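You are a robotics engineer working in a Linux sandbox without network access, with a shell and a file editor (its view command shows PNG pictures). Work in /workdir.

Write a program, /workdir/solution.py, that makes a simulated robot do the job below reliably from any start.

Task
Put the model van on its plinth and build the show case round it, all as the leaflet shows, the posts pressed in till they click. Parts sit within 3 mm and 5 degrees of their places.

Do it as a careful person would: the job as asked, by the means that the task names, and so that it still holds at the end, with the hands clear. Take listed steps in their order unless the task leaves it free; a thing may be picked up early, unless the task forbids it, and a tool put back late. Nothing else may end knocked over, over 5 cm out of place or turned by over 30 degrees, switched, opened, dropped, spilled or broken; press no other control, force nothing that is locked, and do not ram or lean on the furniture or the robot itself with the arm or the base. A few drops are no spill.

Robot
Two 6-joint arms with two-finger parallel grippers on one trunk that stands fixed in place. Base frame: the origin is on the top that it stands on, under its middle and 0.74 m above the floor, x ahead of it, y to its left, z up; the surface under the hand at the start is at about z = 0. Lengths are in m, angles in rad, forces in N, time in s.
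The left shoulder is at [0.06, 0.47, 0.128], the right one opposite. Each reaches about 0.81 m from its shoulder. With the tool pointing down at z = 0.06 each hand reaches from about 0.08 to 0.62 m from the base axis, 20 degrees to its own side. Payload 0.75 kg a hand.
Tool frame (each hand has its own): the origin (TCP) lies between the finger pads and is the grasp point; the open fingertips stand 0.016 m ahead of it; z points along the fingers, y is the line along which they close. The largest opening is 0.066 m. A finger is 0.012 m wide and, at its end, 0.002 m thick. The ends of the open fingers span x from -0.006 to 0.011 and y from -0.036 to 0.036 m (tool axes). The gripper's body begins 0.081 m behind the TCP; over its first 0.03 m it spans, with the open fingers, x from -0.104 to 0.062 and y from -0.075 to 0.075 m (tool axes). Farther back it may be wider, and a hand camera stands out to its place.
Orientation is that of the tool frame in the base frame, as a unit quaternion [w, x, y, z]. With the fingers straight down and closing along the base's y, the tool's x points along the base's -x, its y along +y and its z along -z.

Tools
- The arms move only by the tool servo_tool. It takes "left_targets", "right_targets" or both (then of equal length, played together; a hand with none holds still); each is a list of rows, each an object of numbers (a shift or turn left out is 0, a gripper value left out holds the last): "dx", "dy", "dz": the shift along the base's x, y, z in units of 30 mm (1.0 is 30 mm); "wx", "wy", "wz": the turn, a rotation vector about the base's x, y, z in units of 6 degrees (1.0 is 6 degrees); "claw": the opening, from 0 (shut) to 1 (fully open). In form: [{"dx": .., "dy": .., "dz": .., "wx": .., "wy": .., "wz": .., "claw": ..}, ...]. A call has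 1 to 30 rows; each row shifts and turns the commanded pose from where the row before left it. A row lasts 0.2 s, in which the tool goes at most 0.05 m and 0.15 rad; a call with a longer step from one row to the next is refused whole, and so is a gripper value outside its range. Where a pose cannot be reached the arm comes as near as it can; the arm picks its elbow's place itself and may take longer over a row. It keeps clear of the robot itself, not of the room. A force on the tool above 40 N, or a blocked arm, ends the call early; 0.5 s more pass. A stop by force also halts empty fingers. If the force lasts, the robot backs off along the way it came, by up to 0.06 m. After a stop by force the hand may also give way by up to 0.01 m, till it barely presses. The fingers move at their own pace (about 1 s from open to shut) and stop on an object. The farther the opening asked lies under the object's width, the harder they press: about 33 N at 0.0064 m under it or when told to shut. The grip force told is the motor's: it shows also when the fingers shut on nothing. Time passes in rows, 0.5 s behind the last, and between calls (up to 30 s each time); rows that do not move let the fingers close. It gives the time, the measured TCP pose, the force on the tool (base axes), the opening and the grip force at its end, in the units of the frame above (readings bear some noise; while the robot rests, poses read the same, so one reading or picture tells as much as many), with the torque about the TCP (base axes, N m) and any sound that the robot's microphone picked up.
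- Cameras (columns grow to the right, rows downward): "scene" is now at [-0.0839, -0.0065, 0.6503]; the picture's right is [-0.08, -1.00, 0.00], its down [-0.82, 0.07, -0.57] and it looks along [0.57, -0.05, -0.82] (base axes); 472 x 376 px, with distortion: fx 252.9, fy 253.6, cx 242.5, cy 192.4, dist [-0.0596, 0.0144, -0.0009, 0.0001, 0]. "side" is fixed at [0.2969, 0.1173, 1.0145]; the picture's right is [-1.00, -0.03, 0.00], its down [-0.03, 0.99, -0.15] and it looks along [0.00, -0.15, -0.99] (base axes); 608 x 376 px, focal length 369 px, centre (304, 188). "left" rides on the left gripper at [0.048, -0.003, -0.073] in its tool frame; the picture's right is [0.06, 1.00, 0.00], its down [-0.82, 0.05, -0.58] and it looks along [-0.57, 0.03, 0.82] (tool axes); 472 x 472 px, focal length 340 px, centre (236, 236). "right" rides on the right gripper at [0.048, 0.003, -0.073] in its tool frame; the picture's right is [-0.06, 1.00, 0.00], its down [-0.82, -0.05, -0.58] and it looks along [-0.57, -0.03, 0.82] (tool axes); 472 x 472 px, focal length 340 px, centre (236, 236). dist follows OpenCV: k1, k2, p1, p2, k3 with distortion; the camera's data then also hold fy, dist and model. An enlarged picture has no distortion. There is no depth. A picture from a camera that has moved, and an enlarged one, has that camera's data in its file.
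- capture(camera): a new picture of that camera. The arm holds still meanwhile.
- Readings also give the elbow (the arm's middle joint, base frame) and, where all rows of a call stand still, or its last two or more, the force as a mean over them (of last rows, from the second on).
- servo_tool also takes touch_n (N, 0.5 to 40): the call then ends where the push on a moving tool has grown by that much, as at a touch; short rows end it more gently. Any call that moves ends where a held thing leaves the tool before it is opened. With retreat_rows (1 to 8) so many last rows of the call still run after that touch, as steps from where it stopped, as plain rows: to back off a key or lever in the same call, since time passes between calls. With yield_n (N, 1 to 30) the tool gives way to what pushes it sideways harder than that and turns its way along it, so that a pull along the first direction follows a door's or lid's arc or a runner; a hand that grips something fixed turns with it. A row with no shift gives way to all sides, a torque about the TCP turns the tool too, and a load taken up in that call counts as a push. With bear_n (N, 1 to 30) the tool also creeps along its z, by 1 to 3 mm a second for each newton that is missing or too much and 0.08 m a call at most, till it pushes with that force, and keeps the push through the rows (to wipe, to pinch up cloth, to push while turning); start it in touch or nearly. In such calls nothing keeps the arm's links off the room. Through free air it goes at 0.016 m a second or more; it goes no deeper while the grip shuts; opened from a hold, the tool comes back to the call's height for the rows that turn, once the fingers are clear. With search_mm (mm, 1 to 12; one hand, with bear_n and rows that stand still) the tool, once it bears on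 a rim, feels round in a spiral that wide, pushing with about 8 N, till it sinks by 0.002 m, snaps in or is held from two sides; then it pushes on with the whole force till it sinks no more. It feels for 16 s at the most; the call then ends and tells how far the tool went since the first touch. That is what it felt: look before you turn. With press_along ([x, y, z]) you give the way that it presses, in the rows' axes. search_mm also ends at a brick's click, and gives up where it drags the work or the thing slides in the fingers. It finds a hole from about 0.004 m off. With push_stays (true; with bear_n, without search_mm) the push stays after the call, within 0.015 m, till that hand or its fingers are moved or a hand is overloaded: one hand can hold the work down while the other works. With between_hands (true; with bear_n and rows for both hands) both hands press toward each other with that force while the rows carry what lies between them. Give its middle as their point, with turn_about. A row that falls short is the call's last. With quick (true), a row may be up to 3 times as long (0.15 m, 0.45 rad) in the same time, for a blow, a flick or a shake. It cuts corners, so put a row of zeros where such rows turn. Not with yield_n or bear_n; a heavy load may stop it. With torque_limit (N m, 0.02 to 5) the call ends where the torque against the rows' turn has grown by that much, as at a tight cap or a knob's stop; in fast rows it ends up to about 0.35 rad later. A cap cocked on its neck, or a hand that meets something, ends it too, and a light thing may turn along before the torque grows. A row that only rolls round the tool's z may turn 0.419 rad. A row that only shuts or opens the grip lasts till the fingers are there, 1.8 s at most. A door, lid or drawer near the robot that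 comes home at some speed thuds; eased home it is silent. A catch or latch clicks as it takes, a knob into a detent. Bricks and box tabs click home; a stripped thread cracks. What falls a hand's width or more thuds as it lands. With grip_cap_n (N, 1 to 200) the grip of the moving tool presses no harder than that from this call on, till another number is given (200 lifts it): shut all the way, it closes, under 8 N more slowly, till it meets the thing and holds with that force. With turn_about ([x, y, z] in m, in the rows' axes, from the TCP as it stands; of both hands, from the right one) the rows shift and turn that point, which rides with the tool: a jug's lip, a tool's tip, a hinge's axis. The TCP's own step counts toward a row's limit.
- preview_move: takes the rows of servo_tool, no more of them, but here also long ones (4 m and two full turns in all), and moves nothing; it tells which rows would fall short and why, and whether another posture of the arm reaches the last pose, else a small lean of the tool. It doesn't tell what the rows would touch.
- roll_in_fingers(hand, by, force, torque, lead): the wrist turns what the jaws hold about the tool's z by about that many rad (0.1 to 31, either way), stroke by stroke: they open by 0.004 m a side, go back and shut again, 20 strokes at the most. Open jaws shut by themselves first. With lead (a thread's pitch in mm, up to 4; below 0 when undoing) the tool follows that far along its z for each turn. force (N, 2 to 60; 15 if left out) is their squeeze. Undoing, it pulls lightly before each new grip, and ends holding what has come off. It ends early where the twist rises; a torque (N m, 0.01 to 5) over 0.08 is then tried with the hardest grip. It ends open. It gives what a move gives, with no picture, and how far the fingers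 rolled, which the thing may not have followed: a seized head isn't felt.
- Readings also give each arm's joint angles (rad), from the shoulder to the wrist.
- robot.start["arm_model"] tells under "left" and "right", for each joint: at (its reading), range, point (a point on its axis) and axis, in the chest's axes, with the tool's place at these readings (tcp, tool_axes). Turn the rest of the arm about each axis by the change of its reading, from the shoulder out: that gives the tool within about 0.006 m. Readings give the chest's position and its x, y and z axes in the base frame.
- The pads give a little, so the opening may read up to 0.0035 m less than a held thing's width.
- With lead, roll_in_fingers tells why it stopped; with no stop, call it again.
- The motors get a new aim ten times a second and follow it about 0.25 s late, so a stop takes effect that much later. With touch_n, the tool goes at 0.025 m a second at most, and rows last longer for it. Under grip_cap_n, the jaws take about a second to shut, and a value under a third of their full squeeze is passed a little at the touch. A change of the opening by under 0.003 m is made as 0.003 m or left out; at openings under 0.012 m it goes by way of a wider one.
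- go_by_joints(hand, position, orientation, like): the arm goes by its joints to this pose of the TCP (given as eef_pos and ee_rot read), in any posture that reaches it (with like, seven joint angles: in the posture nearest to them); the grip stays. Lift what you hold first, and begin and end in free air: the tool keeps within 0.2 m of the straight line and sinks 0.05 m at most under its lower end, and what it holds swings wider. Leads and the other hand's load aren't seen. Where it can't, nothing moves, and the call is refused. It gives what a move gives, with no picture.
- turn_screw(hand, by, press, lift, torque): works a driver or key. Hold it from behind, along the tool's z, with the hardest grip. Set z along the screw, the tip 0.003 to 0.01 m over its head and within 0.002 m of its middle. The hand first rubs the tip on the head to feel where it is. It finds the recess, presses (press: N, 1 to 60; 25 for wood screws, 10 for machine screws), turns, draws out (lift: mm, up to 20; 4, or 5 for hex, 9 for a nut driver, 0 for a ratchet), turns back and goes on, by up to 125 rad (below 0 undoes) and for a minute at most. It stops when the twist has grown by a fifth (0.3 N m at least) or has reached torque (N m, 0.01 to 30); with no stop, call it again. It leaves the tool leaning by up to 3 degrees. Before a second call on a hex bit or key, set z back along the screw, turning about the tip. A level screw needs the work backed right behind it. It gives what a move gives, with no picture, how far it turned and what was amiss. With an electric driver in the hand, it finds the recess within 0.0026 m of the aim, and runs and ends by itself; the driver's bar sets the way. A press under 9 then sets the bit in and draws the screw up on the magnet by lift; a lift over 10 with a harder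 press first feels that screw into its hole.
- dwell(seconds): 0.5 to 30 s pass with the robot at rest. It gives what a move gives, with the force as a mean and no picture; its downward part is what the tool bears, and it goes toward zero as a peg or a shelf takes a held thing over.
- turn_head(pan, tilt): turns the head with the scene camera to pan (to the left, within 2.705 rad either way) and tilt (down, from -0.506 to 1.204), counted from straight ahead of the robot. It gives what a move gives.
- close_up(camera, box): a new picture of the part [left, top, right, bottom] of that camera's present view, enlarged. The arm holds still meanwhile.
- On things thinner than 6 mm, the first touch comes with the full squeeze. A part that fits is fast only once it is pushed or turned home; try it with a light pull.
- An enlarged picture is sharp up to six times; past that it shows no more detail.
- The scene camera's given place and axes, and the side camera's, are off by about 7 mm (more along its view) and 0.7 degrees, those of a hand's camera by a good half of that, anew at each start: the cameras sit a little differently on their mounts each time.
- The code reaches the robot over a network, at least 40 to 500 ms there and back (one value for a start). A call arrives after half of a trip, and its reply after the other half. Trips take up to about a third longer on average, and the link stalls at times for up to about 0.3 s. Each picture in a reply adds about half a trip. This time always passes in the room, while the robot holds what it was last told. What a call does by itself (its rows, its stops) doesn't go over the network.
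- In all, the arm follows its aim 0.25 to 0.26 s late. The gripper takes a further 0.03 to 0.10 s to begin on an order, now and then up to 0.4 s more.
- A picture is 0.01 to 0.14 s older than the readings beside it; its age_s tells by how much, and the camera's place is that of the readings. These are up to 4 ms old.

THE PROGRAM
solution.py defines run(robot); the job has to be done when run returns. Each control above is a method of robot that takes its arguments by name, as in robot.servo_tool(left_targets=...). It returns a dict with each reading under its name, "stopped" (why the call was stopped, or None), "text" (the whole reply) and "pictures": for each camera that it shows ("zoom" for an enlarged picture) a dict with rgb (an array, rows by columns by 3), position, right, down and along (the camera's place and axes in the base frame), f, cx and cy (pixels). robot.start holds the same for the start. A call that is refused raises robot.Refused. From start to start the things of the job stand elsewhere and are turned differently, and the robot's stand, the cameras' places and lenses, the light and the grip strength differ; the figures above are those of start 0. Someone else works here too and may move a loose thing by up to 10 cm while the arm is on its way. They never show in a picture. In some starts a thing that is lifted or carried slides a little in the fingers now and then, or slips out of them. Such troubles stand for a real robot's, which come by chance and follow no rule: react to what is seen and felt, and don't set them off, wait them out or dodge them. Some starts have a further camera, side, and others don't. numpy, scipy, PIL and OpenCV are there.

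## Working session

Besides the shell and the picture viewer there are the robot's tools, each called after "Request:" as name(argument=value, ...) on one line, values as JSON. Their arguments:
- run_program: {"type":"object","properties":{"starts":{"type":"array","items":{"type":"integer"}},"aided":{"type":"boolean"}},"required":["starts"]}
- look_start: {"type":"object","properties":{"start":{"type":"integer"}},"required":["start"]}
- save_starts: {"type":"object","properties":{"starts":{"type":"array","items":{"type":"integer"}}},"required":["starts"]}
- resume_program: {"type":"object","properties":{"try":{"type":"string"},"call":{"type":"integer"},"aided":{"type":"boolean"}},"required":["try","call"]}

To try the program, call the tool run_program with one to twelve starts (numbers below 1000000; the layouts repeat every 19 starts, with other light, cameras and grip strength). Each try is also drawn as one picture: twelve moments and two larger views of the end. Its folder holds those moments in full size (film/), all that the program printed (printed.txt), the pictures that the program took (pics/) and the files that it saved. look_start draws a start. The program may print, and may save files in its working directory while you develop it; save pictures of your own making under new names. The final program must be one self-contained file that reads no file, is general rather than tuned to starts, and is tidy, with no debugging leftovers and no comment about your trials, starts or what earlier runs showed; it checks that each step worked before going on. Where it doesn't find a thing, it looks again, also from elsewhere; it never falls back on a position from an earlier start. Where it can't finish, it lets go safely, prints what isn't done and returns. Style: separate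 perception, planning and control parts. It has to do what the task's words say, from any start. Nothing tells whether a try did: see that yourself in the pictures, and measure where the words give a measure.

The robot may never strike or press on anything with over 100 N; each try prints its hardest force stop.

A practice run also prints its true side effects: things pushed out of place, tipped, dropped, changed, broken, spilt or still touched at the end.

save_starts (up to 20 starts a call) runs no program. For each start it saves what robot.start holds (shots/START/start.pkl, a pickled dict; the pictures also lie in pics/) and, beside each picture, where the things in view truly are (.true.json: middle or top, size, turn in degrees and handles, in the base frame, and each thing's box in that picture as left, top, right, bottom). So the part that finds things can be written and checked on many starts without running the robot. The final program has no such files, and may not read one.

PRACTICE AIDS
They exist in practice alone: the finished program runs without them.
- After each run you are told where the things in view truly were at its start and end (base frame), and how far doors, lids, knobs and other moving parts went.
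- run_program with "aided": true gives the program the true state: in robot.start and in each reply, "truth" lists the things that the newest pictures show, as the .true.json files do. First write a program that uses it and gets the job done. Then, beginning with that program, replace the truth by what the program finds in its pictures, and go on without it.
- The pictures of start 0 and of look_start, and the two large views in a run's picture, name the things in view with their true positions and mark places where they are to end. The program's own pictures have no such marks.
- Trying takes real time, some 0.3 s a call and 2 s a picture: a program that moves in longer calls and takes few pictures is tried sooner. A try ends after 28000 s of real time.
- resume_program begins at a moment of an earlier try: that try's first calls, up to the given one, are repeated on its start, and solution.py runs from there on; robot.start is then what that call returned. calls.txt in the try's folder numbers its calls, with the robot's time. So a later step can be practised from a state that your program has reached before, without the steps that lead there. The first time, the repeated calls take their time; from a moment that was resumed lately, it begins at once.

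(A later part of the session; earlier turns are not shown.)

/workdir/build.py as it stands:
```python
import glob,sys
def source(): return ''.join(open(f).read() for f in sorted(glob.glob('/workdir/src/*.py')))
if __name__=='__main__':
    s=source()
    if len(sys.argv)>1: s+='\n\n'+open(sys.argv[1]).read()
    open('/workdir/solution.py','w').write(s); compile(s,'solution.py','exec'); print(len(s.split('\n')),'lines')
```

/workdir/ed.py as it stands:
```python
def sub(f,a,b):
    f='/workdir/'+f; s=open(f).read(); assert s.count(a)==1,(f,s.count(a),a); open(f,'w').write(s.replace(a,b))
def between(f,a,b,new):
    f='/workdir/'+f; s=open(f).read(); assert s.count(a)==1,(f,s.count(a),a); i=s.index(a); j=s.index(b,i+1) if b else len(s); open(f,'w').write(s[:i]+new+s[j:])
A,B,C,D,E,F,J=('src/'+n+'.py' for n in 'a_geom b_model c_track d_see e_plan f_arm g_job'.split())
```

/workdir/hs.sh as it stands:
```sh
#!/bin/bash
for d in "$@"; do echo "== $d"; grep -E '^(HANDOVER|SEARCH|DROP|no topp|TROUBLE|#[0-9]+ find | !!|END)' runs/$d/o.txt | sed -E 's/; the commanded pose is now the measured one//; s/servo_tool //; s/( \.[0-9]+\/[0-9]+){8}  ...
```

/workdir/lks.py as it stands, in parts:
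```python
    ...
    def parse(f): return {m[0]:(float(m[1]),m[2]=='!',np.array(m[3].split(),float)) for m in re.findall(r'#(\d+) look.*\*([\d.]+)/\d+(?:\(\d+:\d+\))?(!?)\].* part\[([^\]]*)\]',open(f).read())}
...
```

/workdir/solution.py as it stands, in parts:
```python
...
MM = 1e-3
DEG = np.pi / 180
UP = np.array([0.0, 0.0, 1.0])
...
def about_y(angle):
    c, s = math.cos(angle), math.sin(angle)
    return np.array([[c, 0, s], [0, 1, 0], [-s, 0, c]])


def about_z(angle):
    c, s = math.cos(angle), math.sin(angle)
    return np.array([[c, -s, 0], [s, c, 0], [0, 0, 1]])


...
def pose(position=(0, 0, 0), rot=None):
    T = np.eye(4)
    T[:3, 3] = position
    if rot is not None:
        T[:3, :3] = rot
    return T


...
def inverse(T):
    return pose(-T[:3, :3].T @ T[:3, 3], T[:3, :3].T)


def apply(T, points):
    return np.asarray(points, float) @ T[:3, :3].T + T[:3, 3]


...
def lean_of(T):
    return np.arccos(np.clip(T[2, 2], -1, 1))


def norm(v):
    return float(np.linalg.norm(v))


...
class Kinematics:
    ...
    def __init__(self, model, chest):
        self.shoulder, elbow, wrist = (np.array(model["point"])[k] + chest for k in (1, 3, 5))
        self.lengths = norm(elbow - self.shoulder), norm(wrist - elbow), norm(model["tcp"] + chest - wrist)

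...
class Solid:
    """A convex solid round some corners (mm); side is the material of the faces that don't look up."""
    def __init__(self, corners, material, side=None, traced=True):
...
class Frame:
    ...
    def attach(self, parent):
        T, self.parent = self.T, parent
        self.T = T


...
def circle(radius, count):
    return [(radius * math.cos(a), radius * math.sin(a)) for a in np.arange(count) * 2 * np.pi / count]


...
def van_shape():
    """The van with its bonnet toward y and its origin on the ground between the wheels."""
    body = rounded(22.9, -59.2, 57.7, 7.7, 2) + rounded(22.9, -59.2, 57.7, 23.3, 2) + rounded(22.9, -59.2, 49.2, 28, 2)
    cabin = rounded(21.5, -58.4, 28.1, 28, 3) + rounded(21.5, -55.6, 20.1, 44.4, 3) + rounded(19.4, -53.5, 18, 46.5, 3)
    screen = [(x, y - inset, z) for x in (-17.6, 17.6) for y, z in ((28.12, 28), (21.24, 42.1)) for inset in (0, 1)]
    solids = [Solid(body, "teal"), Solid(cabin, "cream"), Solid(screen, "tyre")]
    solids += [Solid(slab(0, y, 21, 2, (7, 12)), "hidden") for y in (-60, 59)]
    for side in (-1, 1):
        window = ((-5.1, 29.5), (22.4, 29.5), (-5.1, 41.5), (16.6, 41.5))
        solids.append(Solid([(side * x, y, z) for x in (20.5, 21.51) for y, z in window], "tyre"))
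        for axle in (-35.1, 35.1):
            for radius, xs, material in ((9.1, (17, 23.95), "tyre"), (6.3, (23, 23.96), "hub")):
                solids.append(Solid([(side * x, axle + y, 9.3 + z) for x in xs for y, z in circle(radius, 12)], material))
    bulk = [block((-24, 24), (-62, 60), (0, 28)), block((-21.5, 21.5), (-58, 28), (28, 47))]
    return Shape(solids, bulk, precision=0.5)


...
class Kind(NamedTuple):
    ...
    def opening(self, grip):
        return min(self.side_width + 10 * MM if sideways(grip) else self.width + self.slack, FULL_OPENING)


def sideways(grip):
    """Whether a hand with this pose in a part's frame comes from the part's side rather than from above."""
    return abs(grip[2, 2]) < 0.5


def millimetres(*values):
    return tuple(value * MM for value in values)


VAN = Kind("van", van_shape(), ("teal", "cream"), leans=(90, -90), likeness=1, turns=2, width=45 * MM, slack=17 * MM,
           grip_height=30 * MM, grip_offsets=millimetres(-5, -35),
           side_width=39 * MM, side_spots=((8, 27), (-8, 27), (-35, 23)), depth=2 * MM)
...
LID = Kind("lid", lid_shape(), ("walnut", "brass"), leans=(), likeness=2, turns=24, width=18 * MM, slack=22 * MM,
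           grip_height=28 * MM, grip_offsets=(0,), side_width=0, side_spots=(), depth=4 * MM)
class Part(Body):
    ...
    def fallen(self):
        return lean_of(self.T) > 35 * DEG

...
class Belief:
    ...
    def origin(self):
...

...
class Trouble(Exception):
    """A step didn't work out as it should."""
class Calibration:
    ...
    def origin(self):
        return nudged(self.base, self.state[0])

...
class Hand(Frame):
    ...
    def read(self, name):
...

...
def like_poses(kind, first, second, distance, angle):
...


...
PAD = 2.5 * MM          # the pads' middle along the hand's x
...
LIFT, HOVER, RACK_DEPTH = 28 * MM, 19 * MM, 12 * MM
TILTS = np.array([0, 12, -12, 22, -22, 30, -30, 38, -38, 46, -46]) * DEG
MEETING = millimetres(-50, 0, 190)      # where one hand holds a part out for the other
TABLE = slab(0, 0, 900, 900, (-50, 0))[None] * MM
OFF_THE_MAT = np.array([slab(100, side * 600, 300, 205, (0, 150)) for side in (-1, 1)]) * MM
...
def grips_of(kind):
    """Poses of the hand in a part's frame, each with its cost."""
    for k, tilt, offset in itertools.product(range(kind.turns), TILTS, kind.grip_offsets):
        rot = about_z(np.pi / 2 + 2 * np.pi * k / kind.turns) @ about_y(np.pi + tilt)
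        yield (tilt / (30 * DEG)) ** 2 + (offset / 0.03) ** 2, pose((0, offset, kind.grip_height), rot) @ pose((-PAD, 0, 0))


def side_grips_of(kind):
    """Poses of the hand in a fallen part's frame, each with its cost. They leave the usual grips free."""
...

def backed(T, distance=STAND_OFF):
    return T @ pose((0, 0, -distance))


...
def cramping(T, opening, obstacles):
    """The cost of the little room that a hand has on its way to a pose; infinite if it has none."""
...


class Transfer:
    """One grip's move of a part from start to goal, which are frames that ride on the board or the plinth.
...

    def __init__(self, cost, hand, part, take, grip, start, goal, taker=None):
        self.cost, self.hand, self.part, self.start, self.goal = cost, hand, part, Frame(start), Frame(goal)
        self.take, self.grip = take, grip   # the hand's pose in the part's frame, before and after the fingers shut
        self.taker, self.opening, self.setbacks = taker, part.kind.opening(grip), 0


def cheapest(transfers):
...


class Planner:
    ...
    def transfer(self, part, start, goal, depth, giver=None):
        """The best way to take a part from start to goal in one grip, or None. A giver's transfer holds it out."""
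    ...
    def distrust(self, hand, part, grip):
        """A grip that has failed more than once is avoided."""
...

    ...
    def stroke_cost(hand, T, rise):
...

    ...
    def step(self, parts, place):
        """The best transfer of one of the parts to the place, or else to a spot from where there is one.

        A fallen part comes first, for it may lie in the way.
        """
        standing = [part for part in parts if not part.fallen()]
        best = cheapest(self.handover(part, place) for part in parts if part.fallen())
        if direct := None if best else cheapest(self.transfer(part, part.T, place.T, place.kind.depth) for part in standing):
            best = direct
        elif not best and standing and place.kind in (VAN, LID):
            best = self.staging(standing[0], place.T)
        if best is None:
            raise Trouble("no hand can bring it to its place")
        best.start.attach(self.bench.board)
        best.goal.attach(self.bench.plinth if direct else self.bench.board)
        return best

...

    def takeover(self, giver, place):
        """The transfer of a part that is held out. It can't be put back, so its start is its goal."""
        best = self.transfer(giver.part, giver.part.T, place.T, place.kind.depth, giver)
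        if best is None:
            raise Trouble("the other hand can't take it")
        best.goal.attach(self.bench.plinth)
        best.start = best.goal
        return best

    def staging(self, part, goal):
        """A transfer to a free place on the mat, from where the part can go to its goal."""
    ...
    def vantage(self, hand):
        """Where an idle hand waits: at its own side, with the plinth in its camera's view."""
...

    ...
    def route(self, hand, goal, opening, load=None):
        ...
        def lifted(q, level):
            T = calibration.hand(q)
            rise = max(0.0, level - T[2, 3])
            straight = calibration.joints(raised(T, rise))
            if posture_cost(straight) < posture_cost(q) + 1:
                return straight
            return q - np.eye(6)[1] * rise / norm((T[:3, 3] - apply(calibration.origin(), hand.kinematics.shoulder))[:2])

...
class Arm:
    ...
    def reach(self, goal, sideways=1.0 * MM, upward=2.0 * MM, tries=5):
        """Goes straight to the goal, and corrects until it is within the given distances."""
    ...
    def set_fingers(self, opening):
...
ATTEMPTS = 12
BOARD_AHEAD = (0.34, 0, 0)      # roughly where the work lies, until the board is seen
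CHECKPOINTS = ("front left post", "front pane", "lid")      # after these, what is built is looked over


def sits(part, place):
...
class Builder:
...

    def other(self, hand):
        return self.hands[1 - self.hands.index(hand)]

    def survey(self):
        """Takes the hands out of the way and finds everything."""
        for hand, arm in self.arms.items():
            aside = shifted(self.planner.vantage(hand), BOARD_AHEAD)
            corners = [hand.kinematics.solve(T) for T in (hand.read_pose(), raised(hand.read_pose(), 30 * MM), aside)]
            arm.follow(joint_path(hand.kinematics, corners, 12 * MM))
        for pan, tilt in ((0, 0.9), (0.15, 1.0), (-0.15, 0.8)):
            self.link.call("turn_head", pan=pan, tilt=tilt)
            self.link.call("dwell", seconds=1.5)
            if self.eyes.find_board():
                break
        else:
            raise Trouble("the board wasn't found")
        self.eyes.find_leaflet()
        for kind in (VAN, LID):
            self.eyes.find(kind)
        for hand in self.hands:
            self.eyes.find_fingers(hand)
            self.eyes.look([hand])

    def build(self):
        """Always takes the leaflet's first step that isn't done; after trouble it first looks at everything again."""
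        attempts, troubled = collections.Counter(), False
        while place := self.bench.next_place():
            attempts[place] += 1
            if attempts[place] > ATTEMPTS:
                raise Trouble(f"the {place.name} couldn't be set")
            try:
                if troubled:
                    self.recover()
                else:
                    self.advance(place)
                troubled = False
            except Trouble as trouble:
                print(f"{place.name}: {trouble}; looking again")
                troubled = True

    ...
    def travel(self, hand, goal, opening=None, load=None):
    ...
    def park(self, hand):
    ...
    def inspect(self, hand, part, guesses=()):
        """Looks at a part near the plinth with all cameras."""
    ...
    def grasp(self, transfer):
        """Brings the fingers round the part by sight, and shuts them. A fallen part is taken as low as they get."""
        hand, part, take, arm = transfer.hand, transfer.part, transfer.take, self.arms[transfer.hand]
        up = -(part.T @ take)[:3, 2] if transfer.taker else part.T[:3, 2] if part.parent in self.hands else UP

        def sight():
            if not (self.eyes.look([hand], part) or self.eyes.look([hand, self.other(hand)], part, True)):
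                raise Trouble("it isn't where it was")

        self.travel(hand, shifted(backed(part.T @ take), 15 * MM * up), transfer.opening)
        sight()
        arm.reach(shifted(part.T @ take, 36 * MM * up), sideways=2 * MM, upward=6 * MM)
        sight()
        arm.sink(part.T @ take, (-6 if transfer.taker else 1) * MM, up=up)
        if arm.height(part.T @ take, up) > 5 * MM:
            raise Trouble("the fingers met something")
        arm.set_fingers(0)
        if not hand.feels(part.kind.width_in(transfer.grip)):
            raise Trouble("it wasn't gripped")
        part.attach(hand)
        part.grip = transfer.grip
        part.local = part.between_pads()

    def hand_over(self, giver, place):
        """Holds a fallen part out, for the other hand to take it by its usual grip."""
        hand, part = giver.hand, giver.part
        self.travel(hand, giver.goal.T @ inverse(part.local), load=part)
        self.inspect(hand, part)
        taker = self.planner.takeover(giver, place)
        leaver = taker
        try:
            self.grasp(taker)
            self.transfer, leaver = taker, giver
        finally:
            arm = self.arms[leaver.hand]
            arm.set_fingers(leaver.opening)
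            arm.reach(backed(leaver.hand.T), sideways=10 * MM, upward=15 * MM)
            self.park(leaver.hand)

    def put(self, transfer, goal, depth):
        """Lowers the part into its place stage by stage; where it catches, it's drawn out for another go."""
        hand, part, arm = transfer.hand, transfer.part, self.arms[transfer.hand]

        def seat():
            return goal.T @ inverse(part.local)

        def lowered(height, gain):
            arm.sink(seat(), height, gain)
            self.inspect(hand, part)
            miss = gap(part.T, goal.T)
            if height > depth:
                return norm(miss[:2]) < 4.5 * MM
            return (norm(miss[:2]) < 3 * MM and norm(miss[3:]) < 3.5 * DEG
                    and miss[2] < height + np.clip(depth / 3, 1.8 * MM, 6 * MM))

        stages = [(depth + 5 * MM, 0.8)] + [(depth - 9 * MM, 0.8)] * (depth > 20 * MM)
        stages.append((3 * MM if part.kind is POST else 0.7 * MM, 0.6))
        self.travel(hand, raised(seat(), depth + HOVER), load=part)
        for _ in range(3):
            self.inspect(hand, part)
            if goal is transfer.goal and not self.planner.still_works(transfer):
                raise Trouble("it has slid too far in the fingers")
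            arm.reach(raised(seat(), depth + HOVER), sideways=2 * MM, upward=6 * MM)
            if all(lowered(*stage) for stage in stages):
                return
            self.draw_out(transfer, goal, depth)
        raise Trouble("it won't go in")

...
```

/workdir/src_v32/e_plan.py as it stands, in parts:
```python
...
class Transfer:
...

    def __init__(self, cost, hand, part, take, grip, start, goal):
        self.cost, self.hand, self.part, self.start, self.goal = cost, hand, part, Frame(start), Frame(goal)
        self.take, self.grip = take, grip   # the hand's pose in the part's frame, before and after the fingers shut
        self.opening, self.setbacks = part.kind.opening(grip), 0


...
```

Request:
run_program(starts=[107,108,109,110])

```text
start 107: the program ran to its end; ended at 236 s after 148 calls; force stops 0; side effects: none; picture: runs/037_start107/film.png
truly, at the start (base frame, m): model van middle [0.46, -0.07, 0.032], turned -87.0 degrees; long pane middle [0.368, -0.306, 0.04], turned -90.0 degrees; short pane middle [0.28, -0.248, 0.04], turned -90.0 degrees; long pane middle [0.453, -0.306, 0.04], turned -90.0 degrees; short pane middle [0.28, -0.37, 0.04], turned -90.0 degrees; case lid middle [0.244, 0.177, 0.023], turned 117.0 degrees; corner post middle [0.428, 0.241, 0.045], turned -90.0 degrees; corner post middle [0.428, 0.191, 0.045], turned -90.0 degrees; corner post middle [0.428, 0.141, 0.045], turned -90.0 degrees; corner post middle [0.428, 0.091, 0.045], turned -90.0 degrees; model plinth middle [0.338, -0.07, 0.018], turned -90.0 degrees; case board middle [0.358, -0.07, 0.011], turned -90.0 degrees; case leaflet middle [0.616, -0.053, 0.133], turned -90.0 degrees; polishing cloth middle [0.315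, 0.457, 0.019], its own corners [[0.46, 0.417, 0.001], [0.338, 0.406, 0.001], [0.221, 0.558, 0.018], [0.314, 0.42, 0.042]], 23% lying open
truly, at the end (base frame, m): model van middle [0.338, -0.07, 0.049], turned -90.0 degrees; long pane middle [0.368, -0.306, 0.04], turned -90.0 degrees; short pane middle [0.28, -0.248, 0.04], turned -90.0 degrees; long pane middle [0.453, -0.306, 0.04], turned -90.0 degrees; short pane middle [0.28, -0.37, 0.04], turned -90.0 degrees; case lid middle [0.244, 0.177, 0.023], turned 117.0 degrees; corner post middle [0.428, 0.241, 0.045], turned -90.0 degrees; corner post middle [0.428, 0.191, 0.045], turned -90.0 degrees; corner post middle [0.428, 0.141, 0.045], turned -90.0 degrees; corner post middle [0.428, 0.091, 0.045], turned -90.0 degrees; model plinth middle [0.338, -0.07, 0.018], turned -90.0 degrees; case board middle [0.358, -0.07, 0.011], turned -90.0 degrees; case leaflet middle [0.616, -0.053, 0.133], turned -90.0 degrees; polishing cloth middle [0.315, 0.457, 0.019], its own corners [[0.46, 0.417, 0.001], [0.338, 0.406, 0.001], [0.221, 0.558, 0.018], [0.314, 0.42, 0.042]], 23% lying open
van: it slipped out of the fingers; looking again

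start 108: the program ran to its end; ended at 285 s after 222 calls; force stops 0; side effects: none; picture: runs/037_start108/film.png
truly, at the start (base frame, m): model van middle [0.46, -0.02, 0.032], turned -87.0 degrees; long pane middle [0.368, -0.256, 0.04], turned -90.0 degrees; short pane middle [0.28, -0.198, 0.04], turned -90.0 degrees; long pane middle [0.453, -0.256, 0.04], turned -90.0 degrees; short pane middle [0.28, -0.32, 0.04], turned -90.0 degrees; case lid middle [0.268, 0.256, 0.023], turned -91.0 degrees; corner post middle [0.428, 0.291, 0.045], turned -90.0 degrees; corner post middle [0.428, 0.241, 0.045], turned -90.0 degrees; corner post middle [0.428, 0.191, 0.045], turned -90.0 degrees; corner post middle [0.428, 0.141, 0.045], turned -90.0 degrees; model plinth middle [0.338, -0.02, 0.018], turned -90.0 degrees; case board middle [0.358, -0.02, 0.011], turned -90.0 degrees; case leaflet middle [0.625, -0.032, 0.133], turned -92.0 degrees; polishing cloth middle [0.315, 0.507, 0.019], its own corners [[0.46, 0.467, 0.001], [0.338, 0.456, 0.001], [0.221, 0.608, 0.018], [0.314, 0.469, 0.042]], 23% lying open
truly, at the end (base frame, m): model van middle [0.338, -0.02, 0.049], turned -90.0 degrees; long pane middle [0.368, -0.256, 0.04], turned -90.0 degrees; short pane middle [0.28, -0.198, 0.04], turned -90.0 degrees; long pane middle [0.453, -0.256, 0.04], turned -90.0 degrees; short pane middle [0.28, -0.32, 0.04], turned -90.0 degrees; case lid middle [0.268, 0.256, 0.023], turned -91.0 degrees; corner post middle [0.428, 0.291, 0.045], turned -90.0 degrees; corner post middle [0.428, 0.241, 0.045], turned -90.0 degrees; corner post middle [0.428, 0.191, 0.045], turned -90.0 degrees; corner post middle [0.428, 0.141, 0.045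], turned -90.0 degrees; model plinth middle [0.338, -0.02, 0.018], turned -90.0 degrees; case board middle [0.358, -0.02, 0.011], turned -90.0 degrees; case leaflet middle [0.625, -0.032, 0.133], turned -92.0 degrees; polishing cloth middle [0.315, 0.507, 0.019], its own corners [[0.46, 0.467, 0.001], [0.338, 0.456, 0.001], [0.221, 0.608, 0.018], [0.314, 0.469, 0.042]], 23% lying open
van: it slipped out of the fingers; looking again
van: the fingers met something; looking again
van: the fingers met something; looking again

start 109: the program ran to its end; ended at 123 s after 109 calls; force stops 0; side effects: none; picture: runs/037_start109/film.png
truly, at the start (base frame, m): model van middle [0.46, -0.02, 0.032], turned -87.0 degrees; long pane middle [0.368, -0.256, 0.04], turned -90.0 degrees; short pane middle [0.28, -0.198, 0.04], turned -90.0 degrees; long pane middle [0.453, -0.256, 0.04], turned -90.0 degrees; short pane middle [0.28, -0.32, 0.04], turned -90.0 degrees; case lid middle [0.265, 0.233, 0.023], turned 148.0 degrees; corner post middle [0.428, 0.291, 0.045], turned -90.0 degrees; corner post middle [0.428, 0.241, 0.045], turned -90.0 degrees; corner post middle [0.428, 0.191, 0.045], turned -90.0 degrees; corner post middle [0.428, 0.141, 0.045], turned -90.0 degrees; model plinth middle [0.338, -0.02, 0.018], turned -90.0 degrees; case board middle [0.358, -0.02, 0.011], turned -90.0 degrees; case leaflet middle [0.633, -0.02, 0.133], turned -90.0 degrees; orange t-shirt middle [0.531, -0.501, 0.044], its own corners (two of the hem, then the upper outer ends) [[0.523, -0.408, 0.003], [0.549, -0.512, 0.002], [0.402, -0.421, 0.012], [0.59, -0.433, 0.001]], the middle of its top edge [0.499, -0.612, 0.005], 12% lying open; polishing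 cloth middle [0.315, 0.507, 0.019], its own corners [[0.46, 0.467, 0.001], [0.338, 0.456, 0.001], [0.221, 0.608, 0.018], [0.314, 0.47, 0.042]], 23% lying open
truly, at the end (base frame, m): model van middle [0.338, -0.02, 0.049], turned -90.0 degrees; long pane middle [0.368, -0.256, 0.04], turned -90.0 degrees; short pane middle [0.28, -0.198, 0.04], turned -90.0 degrees; long pane middle [0.453, -0.256, 0.04], turned -90.0 degrees; short pane middle [0.28, -0.32, 0.04], turned -90.0 degrees; case lid middle [0.265, 0.233, 0.023], turned 148.0 degrees; corner post middle [0.428, 0.291, 0.045], turned -90.0 degrees; corner post middle [0.428, 0.241, 0.045], turned -90.0 degrees; corner post middle [0.428, 0.191, 0.045], turned -90.0 degrees; corner post middle [0.428, 0.141, 0.045], turned -90.0 degrees; model plinth middle [0.338, -0.02, 0.018], turned -90.0 degrees; case board middle [0.358, -0.02, 0.011], turned -90.0 degrees; polishing cloth middle [0.315, 0.507, 0.019], its own corners [[0.46, 0.467, 0.001], [0.338, 0.456, 0.001], [0.221, 0.608, 0.018], [0.314, 0.47, 0.042]], 23% lying open; case leaflet middle [0.633, -0.02, 0.133], turned -90.0 degrees
van: it slipped out of the fingers; looking again

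start 110: the program ran to its end; ended at 203 s after 142 calls; force stops 0; side effects: none; picture: runs/037_start110/film.png
truly, at the start (base frame, m): model van middle [0.46, -0.02, 0.032], turned -87.0 degrees; long pane middle [0.368, -0.256, 0.04], turned -90.0 degrees; short pane middle [0.28, -0.198, 0.04], turned -90.0 degrees; long pane middle [0.453, -0.256, 0.04], turned -90.0 degrees; short pane middle [0.28, -0.32, 0.04], turned -90.0 degrees; case lid middle [0.277, 0.195, 0.023], turned -86.0 degrees; corner post middle [0.428, 0.291, 0.045], turned -90.0 degrees; corner post middle [0.428, 0.241, 0.045], turned -90.0 degrees; corner post middle [0.428, 0.191, 0.045], turned -90.0 degrees; corner post middle [0.428, 0.141, 0.045], turned -90.0 degrees; model plinth middle [0.338, -0.02, 0.018], turned -90.0 degrees; case board middle [0.358, -0.02, 0.011], turned -90.0 degrees; case leaflet middle [0.63, -0.025, 0.133], turned -89.0 degrees; polishing cloth middle [0.315, 0.507, 0.019], its own corners [[0.46, 0.467, 0.001], [0.338, 0.456, 0.001], [0.221, 0.608, 0.018], [0.314, 0.47, 0.042]], 23% lying open; orange t-shirt middle [0.531, -0.501, 0.044], its own corners (two of the hem, then the upper outer ends) [[0.523, -0.408, 0.003], [0.549, -0.512, 0.002], [0.402, -0.421, 0.012], [0.59, -0.433, 0.001]], the middle of its top edge [0.499, -0.612, 0.005], 12% lying open
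truly, at the end (base frame, m): model van middle [0.338, -0.019, 0.049], turned -90.0 degrees; long pane middle [0.368, -0.256, 0.04], turned -90.0 degrees; short pane middle [0.28, -0.198, 0.04], turned -90.0 degrees; long pane middle [0.453, -0.256, 0.04], turned -90.0 degrees; short pane middle [0.28, -0.32, 0.04], turned -90.0 degrees; case lid middle [0.277, 0.195, 0.023], turned -86.0 degrees; corner post middle [0.428, 0.291, 0.045], turned -90.0 degrees; corner post middle [0.428, 0.241, 0.045], turned -90.0 degrees; corner post middle [0.428, 0.191, 0.045], turned -90.0 degrees; corner post middle [0.428, 0.141, 0.045], turned -90.0 degrees; model plinth middle [0.338, -0.02, 0.018], turned -90.0 degrees; case board middle [0.358, -0.02, 0.011], turned -90.0 degrees; polishing cloth middle [0.315, 0.507, 0.019], its own corners [[0.46, 0.467, 0.001], [0.338, 0.456, 0.001], [0.221, 0.608, 0.018], [0.314, 0.47, 0.042]], 23% lying open; case leaflet middle [0.63, -0.025, 0.133], turned -89.0 degrees
van: it slipped out of the fingers; looking again
```

```bash
cd /workdir && for s in 107 108 109 110; do echo == $s; grep -E '^(DROP|PICK|HANDOVER|#[0-9]+ find van|TROUBLE in (grasp|hand))' runs/037_start$s/o.txt | sed -E 's/( \.[0-9]+\/[0-9]+){4} .*\[/ .. [/' | tail -n +3 | cut -c1-150; done; grep -m1 -B16 "TROUBLE in grasp" runs/037_start108/o.txt | cut -c1-150; cd runs/037_start108; ls L* | tr '\n' ' '
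```

```text
== 107
DROP van [-80 -19 53]
#12 find van True .. [-102.21 -12.87 8.28 1.71 1.16 -175.13] 6.4s
PICK van right cost 2.0 from [-102 -13 8] toolz [0 0.21 -0.98]
== 108
DROP van [-75 43 60]
#12 find van True .91/806 .91/802 [-62.43 45.07 20.05 -45.52 -0.29 173.22] 3.6s
PICK van left cost 2.1 from [-62 45 20] toolz [0 -0.21 -0.98]
TROUBLE in grasp the fingers met something
PICK van left cost 2.1 from [-60 45 20] toolz [0 -0.21 -0.98]
TROUBLE in grasp the fingers met something
#19 find van True .87/875 .87/875 [-74.46 42.89 33.99 -132.36 1.09 120.74] 3.7s
PICK van left cost 2.0 from [-74 43 34] toolz [0.21 -0.45 -0.87]
HANDOVER left to right
== 109
DROP van [-77 95 56]
== 110
DROP van [157 82 64]
#12 find van True .80/768 .79/766 [163.45 72.4 4.48 0.77 11.81 -5] 3.2s
PICK van right cost 5.9 from [163 72 4] toolz [0 0.62 -0.79]
#11 look t=91 False [B1.00/430 P1.00/174 l.95/358 r.59/97(1:6) *.30/600(5:5)!] l[0.5 -0.1 0 0.1 0 0] bd[0.1 -0.1 0] pl[-0.3 0 0] part[0 0 0 0 0 0]
SEARCH van
#12 find van True .91/806 .91/802 [-62.43 45.07 20.05 -45.52 -0.29 173.22] 3.6s
AUDIT
== saved audit at call 74
PICK van left cost 2.1 from [-62 45 20] toolz [0 -0.21 -0.98]
 c75 l n22 cmd[-94.8 -359.5 -135 49.2 -30.5 -9.7] did[-95.1 -359.4 -149.8 49.4 -29.5 7.3] F[-3 15 -1] op61.9 
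#13 look t=105 True [l.96/533 *.90/196(3:3)] l[-5.4 1.4 9.2 -2.4 -1.1 -0.2] part[0.5 1.4 -0.8 2.5 -0.5 1.8]
 c78 l n5 cmd[32.2 5.1 -31.7 3.4 0.4 2.8] did[30 4.7 -31.2 3.1 0.1 3] F[-4 14 0] op61.9 
 c79 l n1 cmd[2.3 0.7 0 0.3 0.3 -0.2] did[0.3 -0.6 0 0.4 0.2 -0.4] F[-4 14 -0] op61.9 
 c80 l n1 cmd[2 1.3 0 -0.1 0.1 0.2] did[0.5 -1.2 0 -0.1 0 -0.7] F[-1 -7 5] op61.9 
 c81 l n1 cmd[1.5 2.5 0 0 0.1 0.9] did[0.5 0.9 0 -0.1 -0.2 0.9] F[-2 2 2] op61.9 
#14 look t=112 True [l.99/324 *.91/125(2:3)] l[0.3 0.1 0.3 -0.2 0 0] part[-0.3 0.9 2 0.5 1 -0.4]
 c84 l n1 cmd[0.9 1.7 -7.9 0.7 0.8 -0.4] did[-1 -0.4 -1 0.1 0.7 -1] F[-3 -5 9] op61.6 
 c85 l n1 cmd[1.7 2 -7.9 0.6 0.2 0.4] did[-0.3 0 -0.3 -0.1 0.1 0] F[-3 -2 16] op61.6 
 c86 l n2 cmd[-3.9 -4 14.5 -1.3 -0.3 -1] did[-0.2 0 -0.1 0 0 0] F[-4 6 1] op61.9 
TROUBLE in grasp the fingers met something
L001_find_board.jpg L002_find_leaflet.jpg L003_find.jpg L004_find.jpg L005_find_fingers.jpg L006_hand.jpg L007_find_fingers.jpg L008_hand.jpg L009_van.jpg L010_van.jpg L011_van.jpg L012_find.jpg L013_van.jpg L014_van.jpg L015_van.jpg L016_van.jpg L017_van.jpg L018_van.jpg L019_find.jpg L020_van.jpg L021_van.jpg L022_van.jpg L023_van.jpg L024_van.jpg L025_van.jpg L026_van.jpg L027_van.jpg L028_van.jpg 
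```

```bash
cd /workdir && cp -r src src_v37 && cat > /tmp/e1.py <<'EOF'
from ed import *
between(E,'''        standing = [part for part in parts if not part.fallen()]''','    def takeover','''        for group in ([part for part in parts if part.fallen()], parts):
            best = (cheapest(self.transfer(part, part.T, place.T, part.kind.depth) for part in group)
                    or cheapest(self.handover(part, place) for part in group)
                    or cheapest(self.staging(part, place.T) for part in group if part.kind in (VAN, LID)))
            if best:
                arrives = like_poses(place.kind, best.goal.T, place.T, 1 * MM, 1 * DEG)
                best.start.attach(self.bench.board)
                best.goal.attach(self.bench.plinth if arrives else self.bench.board)
                return best
        raise Trouble("no hand can bring it to its place")

    def lifts(self, part):
        """The best few ways to lift a fallen part, each as cost, hand and grip."""
        options, obstacles = [], self.obstacles(part)
        for hand, (cost, grip) in itertools.product(self.hands, side_grips_of(part.kind)):
            T = part.T @ grip
            if T[2, 2] < -0.5:
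                cost += self.stroke_cost(hand, T, LIFT) + self.distrust(hand, part, grip)
                options.append((cost + cramping(backed(T, 1.5 * MM), part.kind.opening(grip), obstacles), hand, grip))
        return sorted(options, key=lambda option: option[0])[:12]

    def handover(self, part, place):
        """A transfer that lifts a fallen part and holds it out, so that the other hand can take it to its place."""
        best = None
        for cost, hand, grip in self.lifts(part):
            for T in offering_poses(hand):
                first = Transfer(cost + self.stroke_cost(hand, T, 0), hand, part, grip, grip, part.T, T @ inverse(grip))
                first.taker = other_of(self.hands, hand)
                if first.cost < (best.cost if best else np.inf) and lean_of(first.goal.T) < 70 * DEG:
                    if second := self.transfer(part, first.goal.T, place.T, part.kind.depth, first):
                        first.cost += second.cost
                        best = cheapest([best, first])
        return best

''')
sub(E,'def __init__(self, cost, hand, part, take, grip, start, goal, taker=None):','def __init__(self, cost, hand, part, take, grip, start, goal):')
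sub(E,'self.taker, self.opening, self.setbacks = taker, part.kind.opening(grip), 0','self.opening, self.setbacks, self.taker = part.kind.opening(grip), 0, None')
sub(E,'MEETING = millimetres(-50, 0, 190)      # where one hand holds a part out for the other\n','')
sub(E,'''def backed(T, distance''','''def offering_poses(hand):
    """Poses in which a hand may hold a part out to the other one, above the front of the board."""
    for yaw, lean, roll in itertools.product((0, -25, 25), (45, 60, 30), range(0, 360, 90)):
        rot = about_z((yaw - 90 * hand.sign) * DEG) @ about_y(np.pi - lean * DEG) @ about_z(roll * DEG)
        yield pose(millimetres(-50, 0, 190), rot)


def other_of(hands, hand):
    return hands[1 - hands.index(hand)]


def backed(T, distance''')
sub(E,'''        yield (tilt / (30 * DEG)) ** 2 + (offset / 0.03) ** 2, pose((0, offset, kind.grip_height), rot) @ pose((-PAD, 0, 0))''',
'''        cost = (tilt / (30 * DEG)) ** 2 + (offset / (30 * MM)) ** 2
        yield cost, pose((0, offset, kind.grip_height), rot) @ pose((-PAD, 0, 0))''')
sub(E,'''            return q - np.eye(6)[1] * rise / norm((T[:3, 3] - apply(calibration.origin(), hand.kinematics.shoulder))[:2])''',
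'''            shoulder = apply(calibration.origin(), hand.kinematics.shoulder)
            return q - np.eye(6)[1] * rise / norm(T[:2, 3] - shoulder[:2])''')
sub(J,'''    def other(self, hand):
        return self.hands[1 - self.hands.index(hand)]

''','')
s=open('/workdir/'+J).read(); import re
s=re.sub(r'self\.other\(([a-z.]+)\)',r'other_of(self.hands, \1)',s); open('/workdir/'+J,'w').write(s)
sub(J,'''        up = -(part.T @ take)[:3, 2] if transfer.taker else part.T[:3, 2] if part.parent in self.hands else UP
''','''        up = (part.T @ take)[:3, :3] @ (-UP if sideways(take) else transfer.grip[2, :3])
''')
sub(J,'(-6 if transfer.taker else 1) * MM','(-6 if sideways(take) else 1) * MM')
between(J,'        hand, part = giver.hand, giver.part\n','    def put(','''        self.travel(giver.hand, giver.goal.T @ inverse(giver.part.local), load=giver.part)
        self.inspect(giver.hand, giver.part)
        taker = self.planner.takeover(giver, place)
        try:
            self.grasp(taker)
        except Trouble:
            self.back_off(taker)
            raise
        self.transfer = taker
        self.back_off(giver)

    def back_off(self, transfer):
        arm = self.arms[transfer.hand]
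        arm.set_fingers(transfer.opening)
        arm.reach(backed(transfer.hand.T), sideways=10 * MM, upward=15 * MM)
        self.park(transfer.hand)

''')
sub(J,'BOARD_AHEAD = (0.34, 0, 0)      # roughly where the work lies, until the board is seen','MID_REACH = (0.34, 0, 0)    # the middle of the arms\' reach; the hands wait beside it until the board is seen')
sub(J,'self.planner.vantage(hand), BOARD_AHEAD)','self.planner.vantage(hand), MID_REACH)')
sub(J,'''after these, what is built is looked over
''','''after these, what is built is looked over
MISHAPS = (Trouble, ValueError, cv2.error)      # the last two come of a picture or a fit with too little in it
''')
sub(J,'''            except Trouble as trouble:
                print(f"{place.name}''','''            except MISHAPS as trouble:
                print(f"{place.name}''')
sub(J,'''    except Trouble as trouble:
        print(f"Giving up: {trouble}.")
        with contextlib.suppress(Trouble):''','''    except MISHAPS as trouble:
        print(f"Giving up: {trouble}.")
        with contextlib.suppress(*MISHAPS):''')
sub(B,'''                solids.append(Solid([(side * x, axle + y, 9.3 + z) for x in xs for y, z in circle(radius, 12)], material))''',
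'''                disc = [(side * x, axle + y, 9.3 + z) for x in xs for y, z in circle(radius, 12)]
                solids.append(Solid(disc, material))''')
EOF
PYTHONPATH=/workdir:$PYTHONPATH python /tmp/e1.py && python build.py && awk 'length>120{print FILENAME": "FNR": "length}' src/*.py; python -m pyflakes solution.py 2>&1 | head; grep -n "sideways" src/*.py | cut -c1-140; python ho.py 1 20 | grep -v ' ok [0-9]*s$'
```

```text
2078 lines
python3.13: No module named pyflakes
src/b_model.py:236:        return self.side_width if sideways(grip) else self.width
src/b_model.py:239:        return min(self.side_width + 10 * MM if sideways(grip) else self.width + self.slack, FULL_OPENING)
src/b_model.py:242:def sideways(grip):
src/f_arm.py:85:    def reach(self, goal, sideways=1.0 * MM, upward=2.0 * MM, tries=5):
src/f_arm.py:89:            if norm(miss[:2]) < sideways and abs(miss[2]) < upward and norm(miss[3:]) < 1 * DEG:
src/f_arm.py:138:        self.reach(raised(start, height), sideways=5 * MM, upward=8 * MM)
src/g_job.py:189:        up = (part.T @ take)[:3, :3] @ (-UP if sideways(take) else transfer.grip[2, :3])
src/g_job.py:197:        arm.reach(shifted(part.T @ take, 36 * MM * up), sideways=2 * MM, upward=6 * MM)
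src/g_job.py:199:        arm.sink(part.T @ take, (-6 if sideways(take) else 1) * MM, up=up)
src/g_job.py:225:        arm.reach(backed(transfer.hand.T), sideways=10 * MM, upward=15 * MM)
src/g_job.py:251:            arm.reach(raised(seat(), depth + HOVER), sideways=2 * MM, upward=6 * MM)
8 right pane [-147. -202.] z [1.  0.1 0. ] room 48 no hand can bring it to its place 8s
18 right pane [ -92. -369.] z [-0.5 -0.8  0. ] room 2 no hand can bring it to its place 8s
Counter({('post', 'ok'): 8, ('van', 'ok'): 4, ('long pane', 'ok'): 4, ('short pane', 'ok'): 2, ('short pane', 'no hand can bring it to its place'): 2})
```

```bash
cd /workdir && sed -i 's/sideways(grip)/from_side(grip)/g; s/sideways(take)/from_side(take)/g' src/*.py && python build.py && awk 'length>120{print FILENAME": "FNR": "length}' src/*.py; cat > unused.py <<'EOF'
import ast,re,collections
s=open('/workdir/solution.py').read(); t=ast.parse(s); words=collections.Counter(re.findall(r'[A-Za-z_]\w*',s))
for n in ast.walk(t):
    if isinstance(n,(ast.FunctionDef,ast.ClassDef)) and words[n.name]<2: print('unused def',n.name)
    if isinstance(n,(ast.Import,ast.ImportFrom)):
        for a in n.names:
            if words[a.asname or a.name]<2: print('unused import',a.name)
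    if isinstance(n,ast.FunctionDef):
        names=collections.Counter(x.id for x in ast.walk(n) if isinstance(x,ast.Name) and isinstance(x.ctx,ast.Load))
        for a in n.args.args:
            if a.arg!='self' and not names[a.arg]: print('unused arg',n.name,a.arg)
        for x in ast.walk(n):
            if isinstance(x,ast.Name) and isinstance(x.ctx,ast.Store) and not names[x.id] and x.id!='_': print('unused local',n.name,x.id)
    if isinstance(n,ast.Attribute) and isinstance(n.ctx,ast.Store) and words[n.attr]<2: print('unused attr',n.attr)
for n in t.body:
    if isinstance(n,ast.Assign):
        for x in ast.walk(n):
            if isinstance(x,ast.Name) and isinstance(x.ctx,ast.Store) and words[x.id]<2: print('unused const',x.id)
EOF
python unused.py; grep -n '#' solution.py | grep -v '# ====' | cut -c1-150; grep -nE 'open\(|print\(|pickle|time\.' solution.py
```

```text
2078 lines
unused def run
32:# Geometry
158:# Models
282:# The kit's measures, in millimetres.
377:    colours: tuple      # the materials to find it by, the most telling first
378:    leans: tuple        # how it may come to rest after a fall, in degrees about its y
379:    likeness: int       # how many turns round z leave it the same
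381:    width: float        # between the pads
382:    slack: float        # how much wider the fingers open for it
385:    side_width: float   # between the pads, when it's lifted after it has fallen over
386:    side_spots: tuple   # the y and z at which it may be gripped then
387:    depth: float        # how far it sinks into its place
493:# Perception: fitting the models to pictures
815:# Perception: finding things, and where the hands truly are
1025:        self.first_view = None      # of the whole bench, before anything was moved
1321:# Planning
1324:PAD = 2.5 * MM          # the pads' middle along the hand's x
1325:STAND_OFF = 55 * MM     # the hand comes to a part, and leaves it, along this much of its z
1420:        self.take, self.grip = take, grip   # the hand's pose in the part's frame, before and after the fingers shut
1619:# Control
1623:JOINT_STIFFNESS = np.array([55, 340, 280, 14, 55, 10])     # N m / rad
1624:TOUCH, PRESS_STEP, PRESS_LIMIT, STOP_FORCE = 8.5, 2.5, 38.0, 40.0     # N
1784:MID_REACH = (0.34, 0, 0)    # the middle of the arms' reach; the hands wait beside it until the board is seen
1785:CHECKPOINTS = ("front left post", "front pane", "lid")      # after these, what is built is looked over
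1786:MISHAPS = (Trouble, ValueError, cv2.error)      # the last two come of a picture or a fit with too little in it
1804:        self.transfer = None    # the one under way
2064:            place.clicked = True    # it is home and yields no further, so its click went unheard
1840:                print(f"{place.name}: {trouble}; looking again")
2073:        print(f"Giving up: {trouble}.")
2077:    print(f"Not done: {', '.join(left)}." if left else "The show case is built.")
```

```bash
cd /workdir && cp -r src src_v38 && md5sum solution.py
```

```text
df9723ad4f143ca37156d87f616f084f  solution.py
```

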